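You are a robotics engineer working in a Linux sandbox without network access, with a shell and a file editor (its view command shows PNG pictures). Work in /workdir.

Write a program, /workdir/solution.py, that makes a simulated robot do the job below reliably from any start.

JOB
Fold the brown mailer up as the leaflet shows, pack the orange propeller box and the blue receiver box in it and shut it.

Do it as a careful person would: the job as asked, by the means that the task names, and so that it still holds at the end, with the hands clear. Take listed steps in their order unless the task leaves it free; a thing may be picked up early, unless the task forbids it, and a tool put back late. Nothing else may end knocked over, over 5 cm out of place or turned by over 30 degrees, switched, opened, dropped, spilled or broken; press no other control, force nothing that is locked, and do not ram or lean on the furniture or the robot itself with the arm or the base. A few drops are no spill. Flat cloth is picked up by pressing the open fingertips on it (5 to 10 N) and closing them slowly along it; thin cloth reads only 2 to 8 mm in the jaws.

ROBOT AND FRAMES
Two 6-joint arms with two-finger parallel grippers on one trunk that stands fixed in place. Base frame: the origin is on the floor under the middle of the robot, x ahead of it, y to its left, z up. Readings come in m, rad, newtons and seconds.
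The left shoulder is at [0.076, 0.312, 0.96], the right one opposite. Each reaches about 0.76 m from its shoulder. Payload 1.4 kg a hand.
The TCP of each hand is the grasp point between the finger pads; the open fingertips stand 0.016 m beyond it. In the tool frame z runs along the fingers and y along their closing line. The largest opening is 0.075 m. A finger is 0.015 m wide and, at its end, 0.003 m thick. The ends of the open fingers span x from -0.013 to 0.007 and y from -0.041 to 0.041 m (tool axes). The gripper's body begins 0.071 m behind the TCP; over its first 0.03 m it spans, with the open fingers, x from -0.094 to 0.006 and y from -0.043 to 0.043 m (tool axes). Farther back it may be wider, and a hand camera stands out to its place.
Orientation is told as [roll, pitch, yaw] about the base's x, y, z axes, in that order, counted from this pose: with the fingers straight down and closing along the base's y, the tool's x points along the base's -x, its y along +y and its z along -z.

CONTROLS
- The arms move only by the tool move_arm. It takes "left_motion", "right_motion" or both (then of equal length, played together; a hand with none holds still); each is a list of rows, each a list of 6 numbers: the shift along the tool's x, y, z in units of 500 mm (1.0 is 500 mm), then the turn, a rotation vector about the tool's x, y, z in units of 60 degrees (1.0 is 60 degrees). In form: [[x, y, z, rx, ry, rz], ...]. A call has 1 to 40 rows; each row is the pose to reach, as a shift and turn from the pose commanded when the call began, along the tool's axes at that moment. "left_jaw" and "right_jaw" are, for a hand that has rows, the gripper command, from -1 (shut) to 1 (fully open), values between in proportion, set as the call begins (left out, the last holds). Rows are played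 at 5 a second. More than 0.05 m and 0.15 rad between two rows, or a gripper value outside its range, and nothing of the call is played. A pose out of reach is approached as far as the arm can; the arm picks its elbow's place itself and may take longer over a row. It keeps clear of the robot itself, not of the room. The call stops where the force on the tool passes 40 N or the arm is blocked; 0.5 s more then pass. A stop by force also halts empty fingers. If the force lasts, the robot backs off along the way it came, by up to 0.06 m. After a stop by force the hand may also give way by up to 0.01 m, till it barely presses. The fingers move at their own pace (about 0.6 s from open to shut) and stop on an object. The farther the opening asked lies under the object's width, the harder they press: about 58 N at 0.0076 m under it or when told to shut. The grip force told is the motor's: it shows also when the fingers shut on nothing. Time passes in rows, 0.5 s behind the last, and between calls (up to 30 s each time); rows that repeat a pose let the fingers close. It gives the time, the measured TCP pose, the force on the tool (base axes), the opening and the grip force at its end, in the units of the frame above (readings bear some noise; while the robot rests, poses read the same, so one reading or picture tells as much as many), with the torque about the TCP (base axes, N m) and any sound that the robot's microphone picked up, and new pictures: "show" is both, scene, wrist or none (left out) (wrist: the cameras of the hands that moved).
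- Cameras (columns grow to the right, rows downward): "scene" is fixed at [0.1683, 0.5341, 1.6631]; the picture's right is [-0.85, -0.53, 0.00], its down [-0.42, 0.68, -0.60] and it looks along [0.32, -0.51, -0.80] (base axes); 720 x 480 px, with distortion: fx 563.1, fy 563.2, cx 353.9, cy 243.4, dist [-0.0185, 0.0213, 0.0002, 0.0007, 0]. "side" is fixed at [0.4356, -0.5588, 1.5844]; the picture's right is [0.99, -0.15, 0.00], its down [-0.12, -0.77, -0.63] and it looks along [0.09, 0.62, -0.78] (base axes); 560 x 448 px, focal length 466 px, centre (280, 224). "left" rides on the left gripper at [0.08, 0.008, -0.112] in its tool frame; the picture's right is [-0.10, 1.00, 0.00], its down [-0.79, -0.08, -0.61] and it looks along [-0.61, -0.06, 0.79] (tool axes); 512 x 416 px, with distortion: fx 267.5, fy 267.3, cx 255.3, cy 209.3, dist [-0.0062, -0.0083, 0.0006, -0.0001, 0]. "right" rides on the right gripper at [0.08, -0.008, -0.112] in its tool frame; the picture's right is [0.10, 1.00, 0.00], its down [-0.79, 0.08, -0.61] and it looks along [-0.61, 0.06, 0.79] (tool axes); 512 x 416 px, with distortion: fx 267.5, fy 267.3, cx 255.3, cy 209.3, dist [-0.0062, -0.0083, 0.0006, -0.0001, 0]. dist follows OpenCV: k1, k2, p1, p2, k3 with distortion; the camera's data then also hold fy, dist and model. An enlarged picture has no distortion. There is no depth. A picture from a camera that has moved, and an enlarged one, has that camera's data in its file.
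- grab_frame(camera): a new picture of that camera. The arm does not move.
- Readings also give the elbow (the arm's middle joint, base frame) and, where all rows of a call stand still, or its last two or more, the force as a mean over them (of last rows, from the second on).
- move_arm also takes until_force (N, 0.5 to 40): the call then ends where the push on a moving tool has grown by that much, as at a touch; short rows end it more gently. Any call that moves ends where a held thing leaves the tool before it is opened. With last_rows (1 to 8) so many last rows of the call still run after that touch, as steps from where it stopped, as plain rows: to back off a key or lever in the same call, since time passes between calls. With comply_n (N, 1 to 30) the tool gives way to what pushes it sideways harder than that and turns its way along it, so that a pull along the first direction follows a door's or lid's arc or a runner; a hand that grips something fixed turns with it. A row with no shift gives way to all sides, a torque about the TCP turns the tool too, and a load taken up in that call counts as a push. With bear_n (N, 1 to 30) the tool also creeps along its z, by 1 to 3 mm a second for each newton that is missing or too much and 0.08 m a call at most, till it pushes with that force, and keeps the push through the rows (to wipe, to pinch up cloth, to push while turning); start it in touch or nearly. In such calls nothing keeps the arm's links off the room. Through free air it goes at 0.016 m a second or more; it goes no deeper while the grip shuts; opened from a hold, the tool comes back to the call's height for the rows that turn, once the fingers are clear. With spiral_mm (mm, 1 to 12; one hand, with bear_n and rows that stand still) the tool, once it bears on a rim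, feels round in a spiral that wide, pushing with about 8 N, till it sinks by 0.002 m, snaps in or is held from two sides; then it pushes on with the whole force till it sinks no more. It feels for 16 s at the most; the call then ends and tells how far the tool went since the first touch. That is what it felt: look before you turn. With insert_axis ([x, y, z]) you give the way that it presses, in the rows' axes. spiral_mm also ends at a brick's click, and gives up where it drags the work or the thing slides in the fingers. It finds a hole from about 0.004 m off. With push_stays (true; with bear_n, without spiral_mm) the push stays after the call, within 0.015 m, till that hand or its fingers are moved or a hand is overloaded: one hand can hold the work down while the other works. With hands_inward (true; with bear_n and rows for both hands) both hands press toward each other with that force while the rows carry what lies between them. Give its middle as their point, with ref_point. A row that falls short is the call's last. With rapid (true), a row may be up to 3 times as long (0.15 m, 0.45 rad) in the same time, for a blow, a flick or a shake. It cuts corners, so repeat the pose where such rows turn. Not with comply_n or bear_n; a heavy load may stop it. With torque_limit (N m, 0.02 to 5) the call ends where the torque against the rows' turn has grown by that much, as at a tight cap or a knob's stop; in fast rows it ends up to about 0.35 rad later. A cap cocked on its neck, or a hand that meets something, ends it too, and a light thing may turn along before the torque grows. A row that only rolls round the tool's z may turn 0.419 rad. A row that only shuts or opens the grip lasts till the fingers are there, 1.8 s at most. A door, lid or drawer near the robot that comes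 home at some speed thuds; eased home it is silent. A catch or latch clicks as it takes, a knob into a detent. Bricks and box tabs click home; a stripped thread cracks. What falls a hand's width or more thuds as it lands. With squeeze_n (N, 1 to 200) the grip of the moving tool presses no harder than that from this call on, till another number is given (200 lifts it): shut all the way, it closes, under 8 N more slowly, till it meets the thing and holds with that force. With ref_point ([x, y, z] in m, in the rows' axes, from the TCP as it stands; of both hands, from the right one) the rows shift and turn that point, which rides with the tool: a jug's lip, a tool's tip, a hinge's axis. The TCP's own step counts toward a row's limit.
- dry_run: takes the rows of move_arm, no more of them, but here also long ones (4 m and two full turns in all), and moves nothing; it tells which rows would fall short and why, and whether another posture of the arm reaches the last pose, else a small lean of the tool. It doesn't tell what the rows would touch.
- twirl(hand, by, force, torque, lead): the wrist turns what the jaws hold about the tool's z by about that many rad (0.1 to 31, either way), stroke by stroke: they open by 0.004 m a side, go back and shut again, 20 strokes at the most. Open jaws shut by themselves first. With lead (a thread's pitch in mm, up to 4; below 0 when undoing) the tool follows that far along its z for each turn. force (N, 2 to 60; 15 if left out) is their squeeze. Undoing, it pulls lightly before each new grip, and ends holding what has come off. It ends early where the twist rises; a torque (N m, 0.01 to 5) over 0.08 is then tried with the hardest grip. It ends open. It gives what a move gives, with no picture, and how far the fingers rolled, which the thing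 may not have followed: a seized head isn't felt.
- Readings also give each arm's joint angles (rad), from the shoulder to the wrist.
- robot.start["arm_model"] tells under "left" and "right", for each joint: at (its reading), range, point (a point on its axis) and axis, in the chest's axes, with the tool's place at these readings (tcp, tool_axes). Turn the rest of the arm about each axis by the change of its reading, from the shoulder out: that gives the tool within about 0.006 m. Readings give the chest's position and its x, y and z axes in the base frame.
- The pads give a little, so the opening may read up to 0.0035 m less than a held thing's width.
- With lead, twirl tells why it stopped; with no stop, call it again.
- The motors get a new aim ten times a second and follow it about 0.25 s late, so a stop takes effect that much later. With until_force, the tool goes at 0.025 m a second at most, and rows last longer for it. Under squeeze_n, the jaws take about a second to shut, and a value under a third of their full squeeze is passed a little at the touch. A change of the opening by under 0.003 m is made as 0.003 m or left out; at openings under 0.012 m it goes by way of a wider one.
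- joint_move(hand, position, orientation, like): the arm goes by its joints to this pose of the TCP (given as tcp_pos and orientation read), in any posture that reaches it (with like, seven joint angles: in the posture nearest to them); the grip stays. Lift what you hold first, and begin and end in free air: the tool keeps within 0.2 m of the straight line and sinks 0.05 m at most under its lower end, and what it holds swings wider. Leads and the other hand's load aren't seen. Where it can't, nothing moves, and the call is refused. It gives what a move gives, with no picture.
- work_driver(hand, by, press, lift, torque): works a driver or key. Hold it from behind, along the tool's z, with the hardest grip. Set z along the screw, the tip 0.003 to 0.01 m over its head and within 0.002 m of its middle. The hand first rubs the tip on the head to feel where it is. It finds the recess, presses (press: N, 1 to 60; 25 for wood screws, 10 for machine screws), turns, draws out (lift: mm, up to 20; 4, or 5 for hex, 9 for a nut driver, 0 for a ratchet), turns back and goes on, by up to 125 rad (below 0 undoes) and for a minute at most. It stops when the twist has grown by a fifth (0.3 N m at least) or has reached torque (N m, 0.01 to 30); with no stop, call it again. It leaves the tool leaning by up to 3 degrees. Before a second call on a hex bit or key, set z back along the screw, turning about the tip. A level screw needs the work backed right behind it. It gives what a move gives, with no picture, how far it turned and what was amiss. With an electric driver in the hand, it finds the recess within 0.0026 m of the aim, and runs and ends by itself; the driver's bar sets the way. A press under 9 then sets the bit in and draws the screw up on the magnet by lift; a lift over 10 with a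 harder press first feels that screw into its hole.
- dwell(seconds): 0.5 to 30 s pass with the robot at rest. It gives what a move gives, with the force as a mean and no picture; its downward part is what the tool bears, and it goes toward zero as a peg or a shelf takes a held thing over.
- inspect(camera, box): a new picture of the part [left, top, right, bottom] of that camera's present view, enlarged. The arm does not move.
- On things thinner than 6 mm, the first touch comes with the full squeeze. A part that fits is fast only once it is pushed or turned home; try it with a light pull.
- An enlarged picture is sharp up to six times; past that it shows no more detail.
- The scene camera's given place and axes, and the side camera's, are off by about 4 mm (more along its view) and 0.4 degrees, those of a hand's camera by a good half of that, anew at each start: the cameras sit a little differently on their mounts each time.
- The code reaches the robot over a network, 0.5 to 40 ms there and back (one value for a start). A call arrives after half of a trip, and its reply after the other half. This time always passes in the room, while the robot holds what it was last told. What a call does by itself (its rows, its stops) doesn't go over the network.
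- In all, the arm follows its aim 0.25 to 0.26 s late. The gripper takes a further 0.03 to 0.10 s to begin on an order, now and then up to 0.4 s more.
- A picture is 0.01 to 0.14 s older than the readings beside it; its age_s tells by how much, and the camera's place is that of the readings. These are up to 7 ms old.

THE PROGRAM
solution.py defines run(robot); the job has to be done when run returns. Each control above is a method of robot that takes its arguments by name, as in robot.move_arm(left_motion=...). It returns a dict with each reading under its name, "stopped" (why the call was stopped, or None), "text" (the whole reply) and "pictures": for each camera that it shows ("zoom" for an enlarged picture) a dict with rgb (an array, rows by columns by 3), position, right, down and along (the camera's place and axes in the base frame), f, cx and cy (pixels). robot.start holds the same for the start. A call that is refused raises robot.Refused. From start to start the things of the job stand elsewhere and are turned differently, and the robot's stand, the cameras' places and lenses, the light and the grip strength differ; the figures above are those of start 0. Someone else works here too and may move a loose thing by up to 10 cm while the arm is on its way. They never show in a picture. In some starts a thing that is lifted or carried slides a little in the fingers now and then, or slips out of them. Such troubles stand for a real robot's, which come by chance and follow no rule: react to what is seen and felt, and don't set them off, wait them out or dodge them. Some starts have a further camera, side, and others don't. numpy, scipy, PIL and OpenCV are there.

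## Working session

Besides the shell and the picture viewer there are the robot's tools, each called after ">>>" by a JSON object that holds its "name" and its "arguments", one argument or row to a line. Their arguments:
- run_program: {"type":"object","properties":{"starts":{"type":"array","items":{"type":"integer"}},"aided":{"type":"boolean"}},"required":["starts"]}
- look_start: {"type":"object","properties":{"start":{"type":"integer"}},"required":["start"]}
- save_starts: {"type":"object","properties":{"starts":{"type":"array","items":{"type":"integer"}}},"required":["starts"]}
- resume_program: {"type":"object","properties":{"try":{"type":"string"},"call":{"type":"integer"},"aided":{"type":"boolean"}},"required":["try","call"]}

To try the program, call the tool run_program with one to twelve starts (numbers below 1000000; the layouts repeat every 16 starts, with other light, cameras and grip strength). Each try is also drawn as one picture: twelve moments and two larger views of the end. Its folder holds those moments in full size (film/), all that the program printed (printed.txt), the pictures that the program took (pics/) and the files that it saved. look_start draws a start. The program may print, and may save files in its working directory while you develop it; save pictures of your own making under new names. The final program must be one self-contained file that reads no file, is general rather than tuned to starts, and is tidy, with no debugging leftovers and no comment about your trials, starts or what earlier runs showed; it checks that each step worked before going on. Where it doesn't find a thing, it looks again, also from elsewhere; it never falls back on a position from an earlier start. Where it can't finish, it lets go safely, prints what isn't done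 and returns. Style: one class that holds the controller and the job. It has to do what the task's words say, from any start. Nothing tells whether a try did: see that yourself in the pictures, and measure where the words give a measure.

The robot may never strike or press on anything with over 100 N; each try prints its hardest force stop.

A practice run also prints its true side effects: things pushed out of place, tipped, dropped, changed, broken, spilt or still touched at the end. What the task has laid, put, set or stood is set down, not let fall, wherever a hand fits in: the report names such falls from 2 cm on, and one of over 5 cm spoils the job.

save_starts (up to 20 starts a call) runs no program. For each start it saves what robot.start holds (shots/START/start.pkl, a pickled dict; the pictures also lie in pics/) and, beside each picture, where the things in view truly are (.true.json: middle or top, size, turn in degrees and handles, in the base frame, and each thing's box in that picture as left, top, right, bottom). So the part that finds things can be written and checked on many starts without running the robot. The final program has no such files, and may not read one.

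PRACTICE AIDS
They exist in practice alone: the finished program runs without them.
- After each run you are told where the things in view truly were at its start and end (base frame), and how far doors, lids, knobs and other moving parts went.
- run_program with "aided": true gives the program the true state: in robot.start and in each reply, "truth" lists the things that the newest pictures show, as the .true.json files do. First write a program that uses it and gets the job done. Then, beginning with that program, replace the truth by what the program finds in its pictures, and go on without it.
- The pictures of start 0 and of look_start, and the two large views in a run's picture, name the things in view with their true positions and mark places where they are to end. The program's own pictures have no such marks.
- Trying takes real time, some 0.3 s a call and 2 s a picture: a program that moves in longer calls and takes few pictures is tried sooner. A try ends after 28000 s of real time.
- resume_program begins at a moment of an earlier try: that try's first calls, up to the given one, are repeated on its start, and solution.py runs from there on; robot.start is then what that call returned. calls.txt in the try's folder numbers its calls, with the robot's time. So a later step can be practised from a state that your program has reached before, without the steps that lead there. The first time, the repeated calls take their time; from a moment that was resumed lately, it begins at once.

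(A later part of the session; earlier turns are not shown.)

```bash
cd /workdir && cat src/d_vision.py
```

```text
    # ---------------------------------------------------------------- seeing

    def camera_pose(self, camera, given):
        if camera in SIDE:
            given = self.true_pose(camera, given @ inv(self.seat[camera])) @ self.seat[camera]
        return given @ twist(self.skew[camera])

    def mask_arms(self, camera, view):
        view.camera, view.pose, view.free = camera, self.camera_pose(camera, view.given), np.ones_like(view.light)
        for hand in SIDE:
            pose, width = self.tip(hand), self.opening(hand)
            if hand == camera:
                view.free[int(0.72 * len(view.free)):] = 0
                for side in (1, -1):
                    corners = project(view, apply(pose, (FINGER_HULL + [0, width / 2, 0]) * [1, side, 1]))
                    cv2.fillConvexPoly(view.free, cv2.convexHull(corners.astype(np.int32)), 0)
                continue
            upper_arm = [frame[:3, 3] for frame in self.links(hand, self.solve(hand, pose)[0])[:2]]
            balls = np.vstack([self.balls(hand, pose, width), np.c_[np.linspace(*upper_arm, 6), np.full(6, 52)]])
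            depths = (balls[:, :3] - view.pose[:3, 3]) @ view.pose[:3, 2]
            for pixel, radius, depth in zip(project(view, balls[:, :3]), balls[:, 3] + 9, depths):
                if depth > radius:
                    cv2.circle(view.free, pixel.astype(int).tolist(), int(radius * view.focal[0] / depth), 0, -1)
        return view

    def outline(self):
        frames = panel_frames(self.fold).values()
        return [apply(self.mailer @ frame, BLANK.points[row[::2]]) for frame, row in zip(frames, BLANK.rows)]

    def in_sight(self, camera):
        """The share of the mailer that no arm hides from a fixed camera."""
        view = self.mask_arms(camera, self.fixed[camera])
        return sample(view.free, project(view, np.vstack(self.outline()))).mean()

    def see(self, camera, margin=None):
        """A new view. With a margin, that of a fixed camera is enlarged to the mailer and so much around it."""
        if margin and camera in self.fixed:
            view, points = self.fixed[camera], np.vstack(self.outline())
            pixels = np.vstack([project(view, points + margin * step) for step in np.vstack([np.eye(3), -np.eye(3)])])
            box = np.clip([pixels.min(0), pixels.max(0)], 0, view.free.shape[::-1]).astype(int)
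            if np.ptp(box, axis=0).min() > 40:
                return self.mask_arms(camera, make_view(self.robot.inspect(camera=camera, box=box.ravel().tolist())['pictures']['zoom']))
        return self.mask_arms(camera, make_view(self.robot.grab_frame(camera=camera)['pictures'][camera]))

    def paint(self, views, thing):
        """Prepare the views for tracking a thing. The wood around the mat has the colour of the card, so it tells nothing."""
        for view in views:
            view.colour = view.match = colour_of(thing, view)
            if thing == 'mailer':
                behind = on_table(view, np.dstack(np.indices(view.free.shape)[::-1]))[..., :2]
                on_mat = ((behind > self.mat[0] + 8) & (behind < self.mat[1] - 8)).all(-1)
                view.match = np.where(on_mat, view.colour, np.minimum(view.colour, 0))
            else:
                size = int(8 * view.focal[0] / view.pose[2, 3]) | 1
                view.colour = view.match = cv2.morphologyEx(view.colour, cv2.MORPH_CLOSE, np.ones((size, size)))
        return views

    def vantages(self):
        """Bring the hands to one place after another from which the table can be seen."""
        for x, y, camera in ((300, 330, 150), (390, 190, 170), (330, 400, 180), (420, 260, 120)):
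            self.travel({hand: hand_pose([x, y * side, 165], camera * side, 14) for hand, side in SIDE.items()}, dict.fromkeys(SIDE, 75))
            yield

    def find_mat(self, views):
        blue = np.uint8(plan(views, lambda view: colour_of('mat', view)) > 0.3)
        _, labels, stats, _ = cv2.connectedComponentsWithStats(cv2.morphologyEx(blue, cv2.MORPH_OPEN, np.ones((5, 5))))
        points = PLAN[(labels > 0) & (stats[labels, cv2.CC_STAT_AREA] > 500)]
        if len(points) > 2000:
            self.mat = np.percentile(points, [0.3, 99.7], axis=0)
        return len(points) > 2000

    def find_blank(self):
        """Find the mat and the flat blank with the fixed cameras."""
        views = []
        for _ in self.vantages():
            views += [self.see(camera) for camera in self.fixed]
            if self.find_mat(views):
                self.mailer, score = search(plan(self.paint(views, 'mailer'), lambda view: view.match), BLANK.chart >= 0, 16, 4)
                if score > 0.5:
                    self.seen_at = self.mailer
                    return
        raise RuntimeError('the flat mailer is not to be seen')

    def find_box(self, name, views):
        """Look for a box in the views. Tells whether it was found."""
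        def fit(guess):
            def shape(values):
                return guess @ shift(*values[:2], BOXES[name][2] - CARD) @ turn('z', values[2]), dict.fromkeys(sheet.parents, -90)

            result = track(near, sheet, shape, np.array([8, 8, 8.0]))
            return result.found, shift(z=CARD - BOXES[name][2]) @ shape(result.values)[0]

        sheet = BOX_SHEETS[name]
        image = plan(self.paint(views, name), lambda view: view.match, BOXES[name][2])
        image[((PLAN < self.mat[0] - 100) | (PLAN > self.mat[1] + 100)).any(-1)] = -1
        guess, score = search(image, sheet.chart == 0, 12, 10)
        near = [view for view in views if sample(view.free, project(view, guess[None, :3, 3]))[0] > 0.99]
        if score < 0.3 or not near:
            return False
        found, self.box[name] = max(fit(guess), fit(guess @ turn('z', 90)), key=lambda choice: choice[0])
        self.note('box', name, score, found)
        return found > 0.15

    def locate(self, name):
        if not any(self.find_box(name, [self.see(camera) for camera in self.skew]) for _ in self.vantages()):
            raise RuntimeError(f'the {name} box is not to be seen')

    def expect(self, panel, angle, doubt, failed=None):
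        """Note the angle that a step should have left a crease at, and the angle if it has failed."""
        self.fold[panel], self.doubt[panel] = angle, doubt
        if failed is not None:
            self.otherwise[panel] = failed

    def fit_mailer(self, views, pose, fold, stray, doubts):
        def shape(values):
            loose = {panel: fold[panel] + value for panel, value in zip(doubts, values[3:])}
            return pose @ shift(*values[:2]) @ turn('z', values[2]), {**fold, **loose}

        index = {panel: 3 + number for number, panel in enumerate(doubts)}
        pairs = [(index[BLANK.parents[panel]], index[panel]) for panel in index
                 if BLANK.parents[panel] in index and not panel.endswith(('ear', 'wing'))]
        fit = track(views, BLANK, shape, np.array([stray, stray, stray / 2.5, *doubts.values()]), pairs)
        fit.pose, fit.fold = shape(fit.values)
        return fit

    def look(self, *hands, stray=8):
        """Measure the mailer's pose and its loose creases with the fixed cameras and those of these hands."""
        def best(poses, stray):
            return max((self.fit_mailer(views, pose, fold, stray, self.doubt) for pose in poses for fold in folds), key=lambda fit: fit.score)

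        def take_views(margin):
            return self.paint([self.see(camera, margin) for camera in (*hands, *self.fixed)
                               if camera in SIDE or self.in_sight(camera) > 0.2], 'mailer')

        folds = [self.fold, self.otherwise] if max(abs(self.fold[panel] - self.otherwise[panel]) for panel in FLAT) > 6 else [self.fold]
        views = take_views(3 * stray + 10)
        fit = best([self.mailer], stray)
        self.note('look', views, stray, fit)
        if fit.found < 0.38 or np.hypot(*fit.values[:2]) > 2.5 * stray:
            views = take_views(150)
            fit = best([self.mailer, self.seen_at], 45)
            folds.append(fit.fold)
            fit = best([fit.pose], 8)
            self.note('look', views, 45, fit)
        if fit.found < 0.3:
            raise InterruptedError('the mailer is not to be seen')
        self.mailer = self.seen_at = fit.pose
        self.fold, self.otherwise, self.doubt = fit.fold, dict(fit.fold), dict.fromkeys(self.doubt, 4.0)
        return views

    def stand_by(self, *hands, out=60, height=30):
        """Bring the hands to their own sides of the mailer, where their cameras see it."""
        goals = {hand: hand_pose(self.mailer[:3, 3] + [0, out * SIDE[hand], height], 180, 15, 38 * SIDE[hand]) @ shift(25, 0, -150)
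                 for hand in hands}
        self.travel(goals, dict.fromkeys(hands, 75))

    def watch(self, *hands, stray=8, **place):
        self.stand_by(*hands, **place)
        return self.look(*hands, stray=stray)

    # ---------------------------------------------------------------- calibration

    def viewpoints(self, hand, count):
        """Poses from which a hand's camera sees the blank, with the joints spread as widely as they can be."""
        side, middle, obstacles = SIDE[hand], apply(self.mailer, [0, 48, 0]), self.obstacles([OTHER[hand]])
        poses = [hand_pose(middle + [x, y * side, 0], camera * side, lean, tilt) @ shift(25, 0, -back)
                 for x, y, back in ((-70, 0, 150), (-10, 70, 130), (-10, -20, 170)) for camera in range(60, 241, 30)
                 for lean in (-12, 12, 38) for tilt in (-42, -20, 0, 20, 42)]
        poses = [pose for pose in poses if self.solve(hand, pose)[1] > 0.15 and self.gap(hand, pose, 75, obstacles) > 40]
        joints = np.array([self.solve(hand, pose)[0] for pose in poses]) * [2, 1.5, 1.5, 1, 1, 0.6]
        chosen = [joints[:, 5].argmin()]
        while len(chosen) < count:
            chosen.append(cdist(joints, joints[chosen]).min(1).argmax())
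        return [poses[index] for index in sorted(chosen, key=lambda index: joints[index, 5])]

    def sight_blank(self, view):
        """The flat blank's pose before a camera, and the weights of that measurement; None if it is not clearly seen."""
        def shape(values):
            return self.mailer @ twist(values / scale), FLAT

        scale = np.repeat([1, 180 / np.pi], 3)
        fit = track(self.paint([view], 'mailer'), BLANK, shape, np.array([20, 20, 14, 2.5, 2.5, 4]))
        spread = (inv(fit.information) + np.diag(np.repeat([0.5, 0.15], 3) ** 2)) / np.outer(scale, scale)
        self.note('sight', view, fit.found, fit.values)
        return (view, inv(view.pose) @ shape(fit.values)[0], inv(np.linalg.cholesky(spread))) if fit.found > 0.35 else None

    def adjust(self, sights, apexes):
        """Fit the errors of both arms and all cameras to the sights of the blank. Returns the share that agrees."""
        def take_on(values):
            values = values * doubt
            self.mailer = blank @ shift(*values[:2]) @ turn('z', values[2])
            self.error = dict(zip(SIDE, values[3:51].reshape(2, 24)))
            self.skew = dict(zip(self.skew, values[51:].reshape(-1, 6)))

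        def misses(values):
            take_on(values)
            poses = [weights @ untwist(inv(self.camera_pose(view.camera, view.given) @ seen) @ self.mailer) for view, seen, weights in sights]
            tips = [apply(inv(self.seat[hand] @ twist(self.skew[hand])), FINGER_APEX * [[1, -1, 1], [1, 1, 1]]) for hand in apexes]
            return np.r_[np.ravel(poses), np.ravel([tip[:, :2] / tip[:, 2:] - rays for tip, rays in zip(tips, apexes.values())]) / 0.002, values]

        arm = np.repeat([0.05, 0.01, 1.0, 0.005, 10, 0.02], [6, 6, 3, 3, 3, 3])
        cameras = [np.repeat([2.3, 0.0045] if camera in SIDE else [5, 0.008], 3) for camera in self.skew]
        blank, doubt = self.mailer, np.concatenate([[15, 15, 3], arm, arm, *cameras])
        values = np.zeros(len(doubt))
        for loss in ('soft_l1', 'cauchy'):
            values = least_squares(misses, values, loss=loss, f_scale=2.5, max_nfev=8).x
        return np.mean(np.linalg.norm(misses(values)[:6 * len(sights)].reshape(-1, 6), axis=1) < 7)

    def calibrate(self):
        """Measure the arms and the cameras against the flat blank. Tells whether the measurements agree."""
        sights, apexes, clearest = [], {}, dict.fromkeys(self.fixed, 0.3)
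        for hand in SIDE:
            self.park(OTHER[hand])
            views = []
            for pose in self.viewpoints(hand, 11):
                self.travel({hand: pose}, {hand: 75})
                views.append(self.see(hand))
                for camera in self.fixed:
                    if self.in_sight(camera) > clearest[camera] + 0.15:
                        clearest[camera] = self.in_sight(camera)
                        sights.append(self.sight_blank(self.see(camera, 45)))
            sights += map(self.sight_blank, views)
            view, backdrop = views[-1], np.percentile([np.exp(view.light) for view in views], 75, axis=0)
            guesses = project(view, apply(self.tip(hand), FINGER_APEX * [[1, -1, 1], [1, 1, 1]]))
            apexes[hand] = (np.array([finger_apex(backdrop, guess) for guess in guesses]) - view.centre) / view.focal
        sights = [sight for sight in sights if sight]
        self.note('cal', sights, apexes)
        agreeing = self.adjust(sights, apexes)
        self.aim = {hand: self.true_pose(hand, self.command[hand]) for hand in SIDE}
        return agreeing > 0.8 and min(sum(view.camera == hand for view, *_ in sights) for hand in SIDE) >= 7
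```

```bash
cd /workdir && cat src/f_steps.py
```

```text
    # ---------------------------------------------------------------- sliding the mailer

    def slide(self, tracks):
        """Press the shut fingertips on a thing at the first point of each hand's track and draw it along the rest."""
        poses = {}
        for hand, track in tracks.items():
            way = track[-1] - track[-2]
            lag = way / np.linalg.norm(way) * min(14, 4 + np.linalg.norm(track[-1] - track[0]) / 2)
            track = np.vstack([track, track[-1] + np.outer([0.5, 1, 1, 1], lag)]) + [0, 0, 1.5]
            choices = [[hand_pose(point, SIDE[hand] * camera, lean) for point in track]
                       for lean in (0, 8, 16, 28, 40) for camera in (120, 90, 150, 65, 180)]
            poses[hand] = max(choices, key=lambda choice: min(0.1, self.reachable(hand, choice[::3])))
        self.travel({hand: shift(z=4) @ poses[hand][0] for hand in poses}, dict.fromkeys(poses, 0))
        self.play({hand: poses[hand][:1] * 4 + poses[hand] for hand in poses}, bear_n=4)
        self.glide({hand: [shift(z=60) @ self.aim[hand]] for hand in poses})
        for hand in poses:
            self.resync(hand)

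    def places_toward(self, goal, pivot, share, count):
        """Poses of the mailer on a share of the way to the goal, turning about the pivot."""
        way = apply(goal, pivot) - apply(self.mailer, pivot)
        swing = wrap(heading(goal[:, 0]) - heading(self.mailer[:, 0]))
        return [shift(*way * min(1, 2 * k if share < 1 else k)) @ self.mailer @ shift(*pivot) @ turn('z', swing * k)
                @ inv(shift(*pivot)) for k in np.linspace(0, share, count)]

    def placed(self, goal, slack=1.0):
        off = inv(goal) @ self.mailer
        return np.hypot(*off[:2, 3]) < 15 * slack and abs(heading(off[:, 0])) < 6 * slack

    def slide_blank(self, goal):
        """Draw and turn the flat blank with both hands to a pose in which both arms can work on it."""
        rows, columns = np.nonzero(cv2.distanceTransform(np.uint8(BLANK.chart >= 0), cv2.DIST_L2, 3)[::10, ::10] > 18)
        spots = np.c_[columns * 10 - 300, rows * 10 - 300, np.full(len(rows), CARD)]

        def usable(share):
            tracks = np.stack([apply(place, spots) for place in self.places_toward(goal, [0, 48, 0], share, 26)], 1)
            return {hand: tracks[(tracks[..., 0].min(1) > max(270, self.mat[0, 0] + 5)) &
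                                 (np.hypot(tracks[..., 0] - 60, tracks[..., 1] - 300 * side).max(1) < 505)]
                    for hand, side in SIDE.items()}

        for _ in self.until(lambda: self.placed(goal), 'the blank would not slide into place', 9):
            swing = abs(wrap(heading(goal[:, 0]) - heading(self.mailer[:, 0])))
            for share in np.array([1, 0.6]) / np.ceil(swing / 60 + 0.01):
                tracks = usable(share)
                apart = tracks['left'][:, None, ::5] - tracks['right'][None, :, ::5]
                score = np.minimum(apart[..., 1].min(2), 270) - 0.05 * np.abs(apart[..., 0]).max(2)
                if score.size and score.max() > 222:
                    left, right = np.unravel_index(score.argmax(), score.shape)
                    self.slide({'left': tracks['left'][left], 'right': tracks['right'][right]})
                    self.mailer = self.places_toward(goal, [0, 48, 0], share, 2)[-1]
                    break
            else:
                way = apply(goal, [0, 48, 0]) - apply(self.mailer, [0, 48, 0])
                starts = apply(self.mailer, spots)
                starts = starts[np.minimum(starts[:, 0], starts[:, 0] + way[0]) > max(270, self.mat[0, 0] + 5)]
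                far = {hand: np.hypot(starts[:, 0] - 60, starts[:, 1] - 300 * side) for hand, side in SIDE.items()}
                hand = min(far, key=lambda hand: far[hand].min())
                start = starts[(np.maximum(far[hand], 470) + 0.1 * np.linalg.norm(starts - self.mailer[:3, 3], axis=1)).argmin()]
                self.park(OTHER[hand])
                self.slide({hand: start + np.outer(np.linspace(0, 1, 26), way)})
                self.mailer = shift(*way) @ self.mailer
            self.watch(*SIDE, stray=30)

    def park(self, *hands):
        away = {hand: self.parked(hand) for hand in hands if np.abs(self.aim[hand] - self.parked(hand)).max() > 1}
        if away:
            self.travel(away)

    # ---------------------------------------------------------------- folding

    def crease(self, panel):
        """Frame on the table under a panel's crease in the flat blank, x pointing away from the middle."""
        return self.mailer @ BLANK.creases[panel][0]

    def across(self, crease, pad, out, lean, reach):
        """A hand that closes across a crease, its camera toward the robot and its fingers swung outward by `out`. The
        point `pad` lies on the closing line at the fingertips, `reach` outward of the middle."""
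        side = -np.sign(crease[0, 1])
        middle = np.array(pad) - reach * np.array([cos(out), 0, sin(out)])
        return crease @ hand_pose(middle, 90 * side, lean, -side * out)

    def hand_at(self, panel):
        """The hand on whose side a panel lies."""
        return 'left' if self.crease(panel)[1, 0] > 0 else 'right'

    def loosen(self, panel, along, length, lean, swing):
        """Raise a flat flap a little: one fingertip bears inside the crease while the other takes the flap's edge and
        swings it up."""
        hand, crease = self.hand_at(panel), self.crease(panel)
        self.travel({hand: self.across(crease, [length + 5.5, along, 6], -0.8, lean, 37.5)}, {hand: 75})
        with suppress(InterruptedError):
            self.press(hand, 20)
            self.move(hand, jaw=0, rest=7, squeeze_n=12)
            self.press(hand, 24)
            width, depth = self.opening(hand), self.aim[hand][2, 3] + 1
            inner = (inv(crease) @ self.tip(hand))[0, 3] - width / 2
            for out in range(3, swing + 1, 3):
                if self.opening(hand) > length:
                    self.move(hand, self.across(crease, [inner, along, depth], out, lean, -width / 2), pace=6, rest=0)
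                    depth -= np.clip((27 - self.push(hand)) / 4, -1, 2)
            self.robot.dwell(seconds=4)
        self.say('loosened',hand[0],[panel],((0,0,0),200))
        self.move(hand, shift(z=2) @ self.tip(hand), jaw=75, rest=4, squeeze_n=200)
        self.rise(hand, 40, rest=0)
        self.expect(panel, 10, 6)

    def hold(self, hand, pose, force):
        """Bear on the floor with shut fingers. That may draw the mailer along, so the other hand's camera looks again."""
        self.travel({hand: shift(z=7) @ pose}, {hand: 0})
        self.press(hand, force)
        self.look(OTHER[hand])

    def ramp(self, crease, angle, radius, along, out, beyond, width, lean=12):
        """The outer finger's pad on a flap's edge that stands at an angle, the fingertip `beyond` it."""
        edge = [radius * cos(angle), along, CARD + radius * sin(angle)]
        return self.across(crease, edge, out, lean, width / 2) @ shift(z=beyond)

    def fold_front(self):
        hand = self.hand_at('front')
        self.hold(OTHER[hand], self.across(self.crease('front'), [-87, 0, CARD], 32, 12, 0), 14)
        crease = self.crease('front')

        def pose(angle, radius):
            return self.ramp(crease, angle, radius, -22, np.interp(angle, [16, 50, 140], [-24, -28, -26]),
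                             np.interp(angle, [26, 58, 90, 140], [12, 14, 11, 6]), 24)

        self.travel({hand: self.across(crease, [62, -22, 3], -24, 12, 12)}, {hand: 24})
        self.move(hand, pose(26, 50), pace=6, rest=0)
        self.move(hand, *[pose(angle, np.interp(angle, [26, 60], [50, 53])) for angle in range(30, 143, 4)], pace=8)
        self.say('front on',hand[0],['front','left front ear'],((0,0,0),200))
        self.robot.dwell(seconds=12)
        self.move(hand, *[pose(angle, 55) for angle in range(134, 65, -6)], pace=8, rest=0)
        self.rise(hand, 45)
        self.rise(OTHER[hand], 30)
        self.expect('front', 90, 35)
        for end in SIDE:
            self.expect(end + ' front ear', -24, 12)

    def fold_back(self):
        hand = self.hand_at('back')
        self.hold(OTHER[hand], self.across(self.crease('back'), [-37, 0, CARD], 31, 12, 0), 17)
        crease = self.crease('back')
        P=['back','lid','tuck']; Z=((0,60,50),200)

        def under(angle, radius):
            return self.ramp(crease, angle, radius, 0, np.interp(angle, [3, 20, 45, 70], [-24, -28, -22, -4]),
                             np.interp(angle, [3, 15, 50], [8, 12, 20]), 40)

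        def holding(angle, grip, back=0, lead=0):
            hinge = np.array([57 * cos(angle), 0, 57 * sin(angle) + CARD / 2])
            return self.across(crease, hinge + grip * np.array([sin(back), 0, cos(back)]), -back, 12, lead)

        def leading(angle):
            return holding(angle, grip - np.interp(angle, [0, 20, 80, 104], [0, -2, -1, 3]),
                           np.interp(angle, [40, 90, 112, 140], [0, 18, 18, 0]), np.interp(angle, [0, 50, 95, 112, 138], [4, 18, 18, 8, 3]))

        def wall():
            return heading(apply(inv(crease) @ self.tip(hand), [0, 0, grip])[::2])

        edge = apply(inv(BLANK.creases['back'][0]) @ panel_frames(self.fold)['tuck'], [0, 260.5, -CARD])[::2]
        first, radius = max(2.8, heading(edge)), np.hypot(*edge)
        start = shift(*crease[:3, 0] * 13) @ under(first, radius)
        self.travel({hand: start @ shift(z=-first / 2)}, {hand: 40})
        self.move(hand, start, *[under(angle, radius - np.interp(angle, [3, 10, 70], [0, 2, 4])) for angle in np.arange(first, 71, 2.5)],
                  self.across(crease, [70, 0, 96], -2, 12, 20), pace=10)
        self.move(hand, holding(0, 88), jaw=0, rest=5)
        self.press(hand, 6)
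        grip = self.tip(hand)[2, 3] - CARD / 2
        self.move(hand, *map(leading, range(0, 97, 4)), pace=6)
        self.say('96 %.0f'%wall(),hand[0],P,Z)
        angle = 96
        while wall() < 106 and angle < 124:
            angle += 6
            self.move(hand, leading(angle), pace=6)
        away = self.across(crease, [-84, 0, 80], 31, 12, 0)
        self.move(OTHER[hand], away, shift(*crease[:3, 0] * -100) @ away)
        self.move(hand, *map(leading, range(angle + 4, 155, 4)), pace=6)
        self.say('back on',hand[0],P,Z)
        self.robot.dwell(seconds=12)
        self.move(hand, *[holding(angle, grip, (148 - angle) / 3) for angle in range(144, 91, -4)], pace=6)
        self.move(hand, jaw=45, rest=3)
        self.move(hand, self.aim[hand] @ shift(z=-95))
        for panel, angle, doubt in (('back', 87, 28), ('lid', -23, 28), ('tuck', 20, 15), ('left back ear', -20, 12),
                                    ('right back ear', -20, 12), ('left wing', 0, 5), ('right wing', 0, 5)):
            self.expect(panel, angle, doubt)

    def steer(self, goal, slack=1.0):
        """Take the front wall between the fingers and draw the mailer to a pose."""
        if self.placed(goal, slack):
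            return
        for _ in self.until(lambda: self.placed(goal), 'the mailer would not turn into place', 6):
            lid = self.obstacles([])
            lid = lid[np.abs(lid[:, 2]) > 70]
            grips = [(hand, hand_pose([30 * side, -51 - 45 * cos(self.fold['front']), 34], 90 - 90 * side, lean))
                     for hand in SIDE for side in (1, -1) for lean in (0, 15, 30)]
            grips = [(hand, grip) for hand, grip in grips if self.mailer[1, 1] * SIDE[hand] < 0.5
                     and self.apart(self.balls(hand, self.mailer @ grip, 44), lid) > 3 and self.reachable(hand, [self.mailer @ grip]) > 0.05]
            if not grips:
                return
            for share in (1, 0.6, 0.3):
                places = self.places_toward(goal, [0, 0, 0], share, 25)
                slacks = [min(self.reachable(hand, [shift(z=z) @ place @ grip for place in places[::6] for z in (0, 60)]),
                              0.05 + self.apart(self.balls(hand, self.mailer @ grip, 44), lid) / 60) for hand, grip in grips]
                if max(slacks) > 0.05:
                    break
            hand, grip = grips[np.argmax(slacks)]
            self.park(OTHER[hand])
            self.travel({hand: shift(z=50) @ self.mailer @ grip}, {hand: 44})
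            self.move(hand, self.mailer @ grip, pace=10)
            self.move(hand, jaw=0, rest=5)
            self.move(hand, *[shift(z=2.5) @ place @ grip for place in places], places[-1] @ grip, pace=8, rest=2)
            self.move(hand, jaw=30, rest=4)
            self.rise(hand, 60)
            self.mailer = places[-1]
            self.watch(*SIDE, stray=14)

    def beside(self, hand, point, lean, out, reach=0.0):
        """A hand at its own end of the mailer, closing along X, with the camera toward the robot and the wrist tilted
        outward. The point's X counts outward; it lies on the closing line, `reach` inward of the fingertips' middle."""
        x, y, z = point
        side = SIDE[hand]
        return self.at([-side * (x + reach * cos(out)), y, z - reach * sin(out)], -90, lean, side * out)

    def hold_floor(self, hand, y=0):
        if self.tip(hand)[2, 3] > 15:
            self.stand_by(OTHER[hand], out=110)
            self.hold(hand, self.beside(hand, [14, y, CARD], 24, 22), 22)

    def fold_ear(self, hand, wall, last):
        """Sweep an ear inward with the shut fingertips, low down so that its wall hardly gives."""
        ear = f'{hand} {wall} ear'

        def pose(angle, behind=6):
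            frame = panel_frames({**self.fold, ear: angle, wall: min(87, self.fold[wall]) - np.interp(angle, [90, 150], [0, 6])})[ear]
            x, y, z = apply(frame, [-SIDE[hand] * 119, 66 if wall == 'back' else -66, -behind])
            return self.beside(hand, [abs(x), y, z], np.interp(angle, [0, 70], [14, 31 if wall == 'back' else 23]), 47)

        first = self.fold[ear] - 3
        start = pose(first, 20)
        self.travel({hand: start @ shift(z=-40)}, {hand: 0})
        self.move(hand, start, *map(pose, np.linspace(first, last, 18)), pace=8, rest=2)
        self.robot.dwell(seconds=6)
        self.move(hand, *map(pose, np.linspace(last, 60, 10)), pose(60) @ shift(z=-50), pace=10)
        self.say('ear off','',[wall,ear],((-SIDE[hand]*80,0,30),110))
        self.expect(ear, 86, 35)
        self.expect(wall, self.fold[wall] - 5, 8)

    def raise_side(self, hand):
        """Scoop the side flap up, then pinch it and break its upper crease, so that this crease leads in the roll."""
        crease = self.crease(hand + ' outer')

        def under(angle, radius, beyond):
            return self.ramp(crease, angle, radius, 0, np.interp(angle, [5, 40, 70], [-30, -34, -30]), beyond, 36, 20)

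        def pinch(outer, slope, reach=0):
            top = [57 * cos(outer), -8 * crease[0, 1], CARD / 2 + 57 * sin(outer)]
            return self.across(crease, top, slope - 90, 20, reach) @ shift(z=3)

        P=[hand+' '+n for n in ('outer','top','inner','front ear','back ear')]+['front','back']; Z=((-SIDE[hand]*110,0,50),130)
        self.travel({hand: self.across(crease, [123, 0, 3], -30, 20, 18)}, {hand: 36})
        self.move(hand, under(10, 116, 15), pace=5, rest=0)
        self.move(hand, *[under(angle, 116, 15) for angle in range(15, 71, 5)], pinch(62, 62, 16), pace=8)
        self.move(hand, pinch(62, 62), jaw=0, pace=4, rest=4, squeeze_n=20)
        self.move(hand, *[pinch(angle, angle) for angle in range(70, 95, 8)], pace=7, rest=4)
        self.say('up',hand[0],P,Z)
        self.move(hand, *[pinch(94 - 62 * k, 94 + 10 * k) for k in np.linspace(0, 1, 9)], pace=7, rest=2)
        self.say('bent',hand[0],P[:3],Z)
        self.move(hand, pinch(42, 86), jaw=40, pace=10, squeeze_n=200)
        self.move(hand, self.aim[hand] @ shift(z=-80))
        self.say('raised',hand[0],P,Z)
        for panel, angle in (('outer', 36), ('top', 37), ('inner', 10)):
            self.expect(f'{hand} {panel}', angle, 14)

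    def square_wall(self, hand, wall):
        """Take an ear between the fingers and draw its wall upright."""
        ear, sign = f'{hand} {wall} ear', 1 if wall == 'back' else -1

        def pose(angle):
            frame = panel_frames({**self.fold, wall: angle, ear: 88})[ear]
            x, y, z = apply(frame, [-SIDE[hand] * 113, sign * 78, 0])
            return self.beside(hand, [abs(x), y, z], 21 + sign * (angle - 80) / 2, 0)

        first = self.fold[wall]
        self.travel({hand: pose(first) @ shift(z=-45)}, {hand: 34})
        self.move(hand, pose(first), pace=10)
        self.move(hand, jaw=0, rest=5, squeeze_n=8)
        self.move(hand, *[shift(*self.mailer[:3, 1] * -sign * k * 9) @ pose(first + k * (94 - first)) for k in np.linspace(0, 1, 5)], pace=4, rest=3)
        P=[hand+' '+n for n in ('front ear','back ear')]+['front','back']
        self.move(hand, self.tip(hand), jaw=30, rest=3, squeeze_n=200)
        self.move(hand, self.aim[hand] @ shift(z=-45))
        self.say('levelled','',P,((-SIDE[hand]*80,0,50),110))
        self.expect(wall, 88, 8)

    def roll_side(self, hand):
        """Push the side flap up and over the ears with one finger, close the other on it, and draw its tab down."""
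        def on_inner(outer, rolled, radius, out, width, behind=2.0):
            slope, top = outer + rolled, outer + min(90, 0.8 * rolled)
            x = 86 + 57 * cos(outer) + 4.7 * cos(top) + radius * cos(slope) + behind * sin(slope)
            z = CARD / 2 + 57 * sin(outer) + 4.7 * sin(top) + radius * sin(slope) - behind * cos(slope)
            return self.beside(hand, [x, 0, z], 21, out, width / 2)

        P=[hand+' '+n for n in ('outer','top','inner','front ear','back ear')]+['front','back']; Z=((-SIDE[hand]*80,0,50),110)
        outer, rolled = self.fold[hand + ' outer'], self.fold[hand + ' top'] + self.fold[hand + ' inner']
        start = on_inner(outer, rolled, 38, 30, 60, 24)
        self.travel({hand: start @ shift(z=-30)}, {hand: 60})
        self.move(hand, start, on_inner(outer + 10, rolled + 3, 38, 30, 60, 8), on_inner(72, rolled + 5, 37, 28, 60, 4),
                  on_inner(86, max(50, rolled + 10), 36, 26, 60), on_inner(92, max(65, rolled + 15), 35, 24, 60),
                  on_inner(92, 80, 34, 22, 60), pace=7)
        for rolled, out, width in ((84, 21, 45), (104, 17, 41), (122, 13, 35), (138, 9, 28), (152, 5, 20)):
            self.move(hand, on_inner(91, rolled, 33, out, width), jaw=width, pace=6, rest=0)
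        self.move(hand, self.beside(hand, [79, 0, 13], 21, 0), pace=6, rest=0)
        self.move(hand, self.beside(hand, [83, 0, 17], 21, 0), jaw=0, rest=6, squeeze_n=40)
        self.say('shut',hand[0],P,Z)
        clicks, height = self.clicks, self.tip(hand)[2, 3]
        self.move(hand, jaw=0, rest=2, squeeze_n=14)
        for sink in (7, 11, 15, 18):
            if self.clicks == clicks:
                self.move(hand, self.beside(hand, [83, 0, height - sink], 21, 0), pace=3)
                self.say('z%d'%sink,hand[0],P[:3],Z)
        self.move(hand, shift(z=2) @ self.tip(hand), jaw=30, rest=3, squeeze_n=200)
        self.rise(hand, 70)
        self.say('off',hand[0],P,Z)
        for panel, sprung in (('outer', 51), ('top', 55), ('inner', 55)):
            self.expect(f'{hand} {panel}', 90, 4 if self.clicks > clicks else 16, sprung)
```

```bash
cd /workdir && cat src/g_pack.py src/h_shut.py
```

```text
    # ---------------------------------------------------------------- the two boxes

    def carrying(self, hand, grip, start, goal):
        """The way of a hand that carries a box low over the table to above the goal. Into the mailer it goes from one end,
        having turned well clear of it."""
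        stops = [shift(z=24) @ start, shift(z=24) @ goal]
        if np.hypot(*(inv(self.mailer) @ goal)[:2, 3]) < 50:
            side = np.sign((inv(self.mailer) @ start)[0, 3])
            stops[1:] = [shift(*self.mailer[:3, :3] @ [side * x, y, z]) @ goal
                         for x, y, z in ((245, -35, 24), (180, -12, 24), (155, -8, 72), (0, 0, 72))]
        return [stops[0] @ grip, *self.swing(hand, *[stop @ grip for stop in stops])]

    def choose_carry(self, name, goal, cameras, leans):
        """The hand, its grip in the box's frame, and the box's pose, for the easiest carry to the goal."""
        obstacles, choices = self.obstacles([]), []
        for hand, camera, lean, start in product(SIDE, cameras, leans, (self.box[name], self.box[name] @ turn('z', 180))):
            grip = hand_pose([0, 0, 4], camera, lean)
            slack = self.reachable(hand, [start @ grip, shift(z=45) @ start @ grip, goal @ grip, shift(z=70) @ goal @ grip])
            if slack > 0.03 and self.gap(hand, shift(z=25) @ start @ grip, 75, obstacles) > -5:
                way = self.carrying(hand, grip, start, goal)
                gap = min(*[self.apart(self.balls(hand, pose, 50), obstacles) for pose in way[:-1:2]],
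                          *[self.clutter_gap(self.balls(hand, pose @ grip, 75)) for pose in (start, goal)])
                ease = min(slack, 0.15) - 0.02 * leans.index(lean) - len(way) / 800 + min(gap, 5) / 150 + 1e-4 * SIDE[hand] * start[1, 3]
                if self.reachable(hand, way[::2]) > 0:
                    choices.append((ease, hand, grip, start))
        return max(choices, key=lambda choice: choice[0])[1:] if choices else None

    def carry(self, name, hand, grip, start, goal, nudge):
        """Pick a box up, set it down at the goal and nudge it along its Y; or put it back if it does not go down there.
        Tells whether it has arrived."""
        def held():
            return abs(self.opening(hand) - width + 1) < 4

        width, arrived = abs(grip[:2, 1]) @ BOXES[name][:2], False
        way = self.carrying(hand, grip, start, goal)
        self.travel({hand: shift(z=32) @ start @ grip}, {hand: 75})
        self.say('above '+name,hand[0],(),(apply(inv(self.mailer),start[:3,3]),130))
        self.move(hand, start @ grip, pace=10, rest=2)
        self.say('at '+name,hand[0],(),(apply(inv(self.mailer),start[:3,3]),130))
        self.move(hand, jaw=0, rest=6, squeeze_n=30)
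        self.say('gripped '+name,hand[0],(),(apply(inv(self.mailer),start[:3,3]),130))
        if held():
            with suppress(InterruptedError):
                self.move(hand, *way, pace=25, rest=3)
                self.say('over '+name,hand[0],(),((0,0,50),130))
                if held():
                    self.move(hand, shift(z=-1) @ goal @ grip, pace=8, rest=2)
                    arrived = self.tip(hand)[2, 3] < 30
                if arrived and nudge:
                    self.move(hand, goal @ shift(y=nudge) @ grip, pace=4, rest=2)
            self.say('down '+name,hand[0],(),((0,0,50),130))
            if held() and not arrived:
                nearest = cdist([self.tip(hand)[:3, 3]], [pose[:3, 3] for pose in way]).argmin()
                self.move(hand, *way[nearest::-1], start @ grip, pace=15, rest=2)
        self.move(hand, shift(z=1) @ self.tip(hand), jaw=min(75, max(width, self.opening(hand)) + 8), rest=3, squeeze_n=200)
        self.rise(hand, 80 - self.aim[hand][2, 3])
        return arrived

    def push_back(self, hand):
        """Push the orange box against the back wall to make room in front of it."""
        def pose(y, z):
            return shift(*apply(self.mailer, [0, y, z]) - self.aim[hand][:3, 3]) @ self.aim[hand]

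        self.move(hand, pose(-22, 60), jaw=0)
        self.move(hand, pose(-22, 8), pose(11, 8), pace=7, rest=2)
        self.say('pushed',hand[0],(),((0,0,50),130))
        self.move(hand, pose(-3, 10), pose(-3, 80))

    def fetch(self, name, goal, cameras, leans, nudge=0):
        """Bring a box to the goal. Returns the hand that carried it, or None if the box was only drawn nearer or
        was not where it had been."""
        choice = self.choose_carry(name, goal, cameras, leans)
        if not choice:
            top = self.box[name][:3, 3] + [0, 0, BOXES[name][2]]
            hand = 'left' if top[1] > self.mailer[1, 3] else 'right'
            self.park(OTHER[hand])
            self.slide({hand: np.linspace(top, [np.clip(top[0], 380, 500), self.bench[1, 3] + 270 * SIDE[hand], top[2]], 26)})
            return None
        hand, grip, start = choice
        self.park(OTHER[hand])
        self.travel({hand: start @ grip @ shift(15, 0, -80)}, {hand: 75})
        if not self.find_box(name, [self.see(hand)]):
            return None
        off = inv(start) @ self.box[name]
        swing = wrap(heading(off[:, 0]), 180)
        if np.hypot(*off[:2, 3]) > 20 or abs(swing) > 12:
            return None
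        return hand if self.carry(name, hand, grip, start @ shift(*off[:2, 3]) @ turn('z', swing), goal, nudge) else None

    # ---------------------------------------------------------------- shutting

    def on_tuck(self, hand, lid, tuck, tilt, along=36):
        point = apply(panel_frames({**self.fold, 'lid': lid, 'tuck': tuck})['tuck'], [-SIDE[hand] * 18, 207.7 + along, 0])
        return self.at(point, 90 + 90 * SIDE[hand], 44, -SIDE[hand] * tilt)

    def hold_lid(self, hand):
        """Pinch the tuck flap, stand the lid nearly upright and bear on it. The open fingers first bring the flap into line
        with themselves by the lid's slack, or the pinch would drag the mailer."""
        lid, tuck = self.fold['lid'], self.fold['tuck']
        tilt = max(15, lid + tuck)
        start = self.on_tuck(hand, lid, tuck, tilt)
        self.travel({hand: shift(z=40) @ start}, {hand: 50})
        self.move(hand, start, self.on_tuck(hand, tilt - tuck, tuck, tilt), pace=10)
        self.move(hand, jaw=0, rest=6, squeeze_n=50)
        self.say('pinched',hand[0],['lid','tuck'],((0,60,110),130))
        steps = np.linspace([tilt - tuck, tilt], [-4, max(28, tilt)], 5)
        self.move(hand, *[shift(z=-2.5) @ self.on_tuck(hand, lid, tilt - lid, tilt) for lid, tilt in steps], pace=6)
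        self.say('stood',hand[0],['lid','tuck'],((0,60,110),130))
        self.press(hand, 9, 12)
        self.say('borne',hand[0],['lid','tuck'],((0,60,110),130))
        self.expect('lid', -6, 8)
        self.expect('tuck', max(28, tilt) + 8, 10)
        self.look(OTHER[hand])

    def fold_wing(self, hand, last):
        wing = hand + ' wing'

        def pose(angle, behind=6):
            x, y, z = apply(panel_frames({**self.fold, wing: angle})[wing], [-SIDE[hand] * 116, 165, -behind])
            return self.beside(hand, [abs(x), y, z], np.interp(angle, [0, 70], [14, 28]), 47)

        first = self.fold[wing] - 3
        start = pose(first, 22)
        self.travel({hand: start @ shift(z=-40)}, {hand: 0})
        P=[wing,'lid','tuck']; Z=((0,60,110),130)
        self.move(hand, start, *map(pose, np.linspace(first, last, 18)), pace=8, rest=2)
        self.robot.dwell(seconds=8)
        self.move(hand, *map(pose, np.linspace(last, 60, 10)), pose(60) @ shift(z=-50), pace=10)
        self.say('wing off','',P,Z)
        self.expect(wing, 88, 35)

    def free_lid(self, hand):
        self.move(hand, shift(z=1) @ self.tip(hand), jaw=50, rest=4, squeeze_n=200)
        self.move(hand, shift(z=15) @ self.aim[hand] @ shift(z=-40))
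        self.expect('lid', min(-17, self.fold['lid']), 9)
        self.expect('tuck', self.fold['tuck'], 12)

    def bend_tuck(self, hand):
        """Turn the pinched tuck flap down against the lid."""
        lid, tilt = self.fold['lid'], self.fold['lid'] + self.fold['tuck']
        steps = [(lid + k * (-25 - lid), tilt + k * (72 - tilt)) for k in np.linspace(0, 1, 12)]
        self.move(hand, *[shift(z=-4) @ self.on_tuck(hand, lid, tilt - lid, tilt) for lid, tilt in steps], pace=7)
        self.say('bent',hand[0],['lid','tuck'],((0,60,110),130))
        self.robot.dwell(seconds=5)
        self.move(hand, *[shift(z=-2) @ self.on_tuck(hand, -22, tilt + 22, tilt) for tilt in (66, 58, 50, 42)], pace=7)
        self.expect('lid', -23, 8)
        self.expect('tuck', 56, 12)

    def astride(self, hand, along, lid, tuck, tilt, width, clear=2.5):
        """A hand whose fingers straddle the tuck flap's crease. The front fingertip is on the flap, `along` from the crease,
        or, where that is negative, the rear one is on the lid."""
        point = apply(panel_frames({**self.fold, 'lid': lid, 'tuck': tuck})['tuck' if along > 0 else 'lid'], [0, 207.7 + along, -clear])
        return self.at(point + np.sign(along) * width / 2 * np.array([0, cos(tilt), sin(tilt)]), 90 + 90 * SIDE[hand], 19, -SIDE[hand] * tilt)

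    def bow_tuck(self, hand):
        """Bow the tuck flap down under the front fingertip. The lid leans forward meanwhile as far as its spring lets it."""
        P=['lid','tuck']; Z=((0,20,90),130)
        lid, tuck = self.fold['lid'], self.fold['tuck']
        start = self.astride(hand, 43, lid, tuck, 15, 60, 14)
        keys = np.maximum([[lid, tuck, 15], [10, 60, 12], [22, 76, 6], [27, 92, -2], [26, 106, -10]], [lid, tuck, -10])
        self.travel({hand: shift(z=20) @ start}, {hand: 60})
        self.move(hand, start, *[self.astride(hand, 43, *angles, 60) for pair in zip(keys, keys[1:]) for angles in np.linspace(*pair, 5)],
                  pace=7, rest=2)
        self.say('bow',hand[0],P,Z)
        self.sight_lid(hand, keys[-1, 0] + 2, 102, 10)

    def wedge_tuck(self, hand, goal=116):
        """Take the bowed flap and the lid between the fingers as a wedge. The flap is bent no farther than it must be to pass
        the front wall, for only its spring keeps the lid shut."""
        P=['lid','tuck']; Z=((0,20,90),130)
        lid, tuck, along = self.fold['lid'], self.fold['tuck'], self.fingertip_on(hand, 'tuck')
        self.say('along %.0f'%along)
        offset = shift(*self.aim[hand][:3, 3] - self.astride(hand, along, lid, tuck, -10, 60)[:3, 3])
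        for angle, jaw in np.linspace([tuck, 60], [goal, along * sin(goal) / sin(60) + 3], 5)[1:]:
            self.move(hand, offset @ self.astride(hand, along, lid - 2, angle, -10, jaw), jaw=jaw, pace=5)
        self.say('wedged',hand[0],P,Z)

    def sight_lid(self, hand, lid, tuck, doubt):
        self.expect('lid', lid, doubt)
        self.expect('tuck', tuck, doubt)
        self.look(OTHER[hand])

    def fingertip_on(self, hand, panel):
        """How far beyond the tuck flap's crease the front fingertip lies on the flap, or the rear one on the lid."""
        finger = [0, SIDE[hand] * self.opening(hand) / (2 if panel == 'lid' else -2), 0]
        return apply(inv(self.mailer @ panel_frames(self.fold)[panel]) @ self.tip(hand), finger)[1] - 207.7

    def swing_lid(self, hand, last):
        """Swing the wedged lid about its crease. The wedge tends to creep out of the fingers, so they take it up first."""
        def lid_at(angle):
            return self.mailer @ panel_frames({**self.fold, 'lid': angle})['lid']

        P=['lid','tuck']; Z=((0,20,90),130)
        first, tuck = self.fold['lid'], self.fold['tuck']
        if tuck < 111:
            self.move(hand, jaw=self.opening(hand) - 3 - (111 - tuck) / 2, rest=2)
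        grip = inv(lid_at(first)) @ self.aim[hand]
        self.move(hand, *[lid_at(lid) @ shift(y=(first - lid) / 25) @ grip for lid in np.linspace(first, last, 6)], pace=6, rest=2)
        self.say('swung',hand[0],P,Z)
        self.sight_lid(hand, last - 2, max(112, tuck - 4), 8)

    def lay_lid(self, hand):
        """Let the tuck flap go behind the front wall, and lay the lid down with the rear fingertip."""
        P=['lid','tuck']; Z=((0,20,90),130)
        along, width = self.fingertip_on(hand, 'lid'), self.opening(hand)
        for lid, tilt, wider in ((73, 28, 6), (78, 14, 16), (84, 4, 24), (88, 0, 24)):
            self.move(hand, self.astride(hand, along, lid, 0, tilt, width + wider, 4), jaw=width + wider, pace=6)
            self.say(lid,hand[0],P,Z)
        self.rise(hand, 40)
        self.say('laid',hand[0],P,Z)
        self.expect('lid', 84, 10, 50)
        self.expect('tuck', 94, 8, 68)

    def press_lid(self, hand):
        P=['lid','tuck']; Z=((0,20,90),130)
        poses = [self.astride(hand, -18, lid, 0, 0, 0) for lid in np.linspace(self.fold['lid'] - 8, 88, 5)]
        self.travel({hand: shift(z=15) @ poses[0]}, {hand: 0})
        self.move(hand, *poses, pace=5)
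        self.press(hand, 11, 12)
        self.say('pressed',hand[0],P,Z)
        self.robot.dwell(seconds=10)
        self.rise(hand, 40)
        self.say('off',hand[0],P,Z)
        self.expect('lid', 90, 6, 79)
        self.expect('tuck', 89, 4, 98)
```

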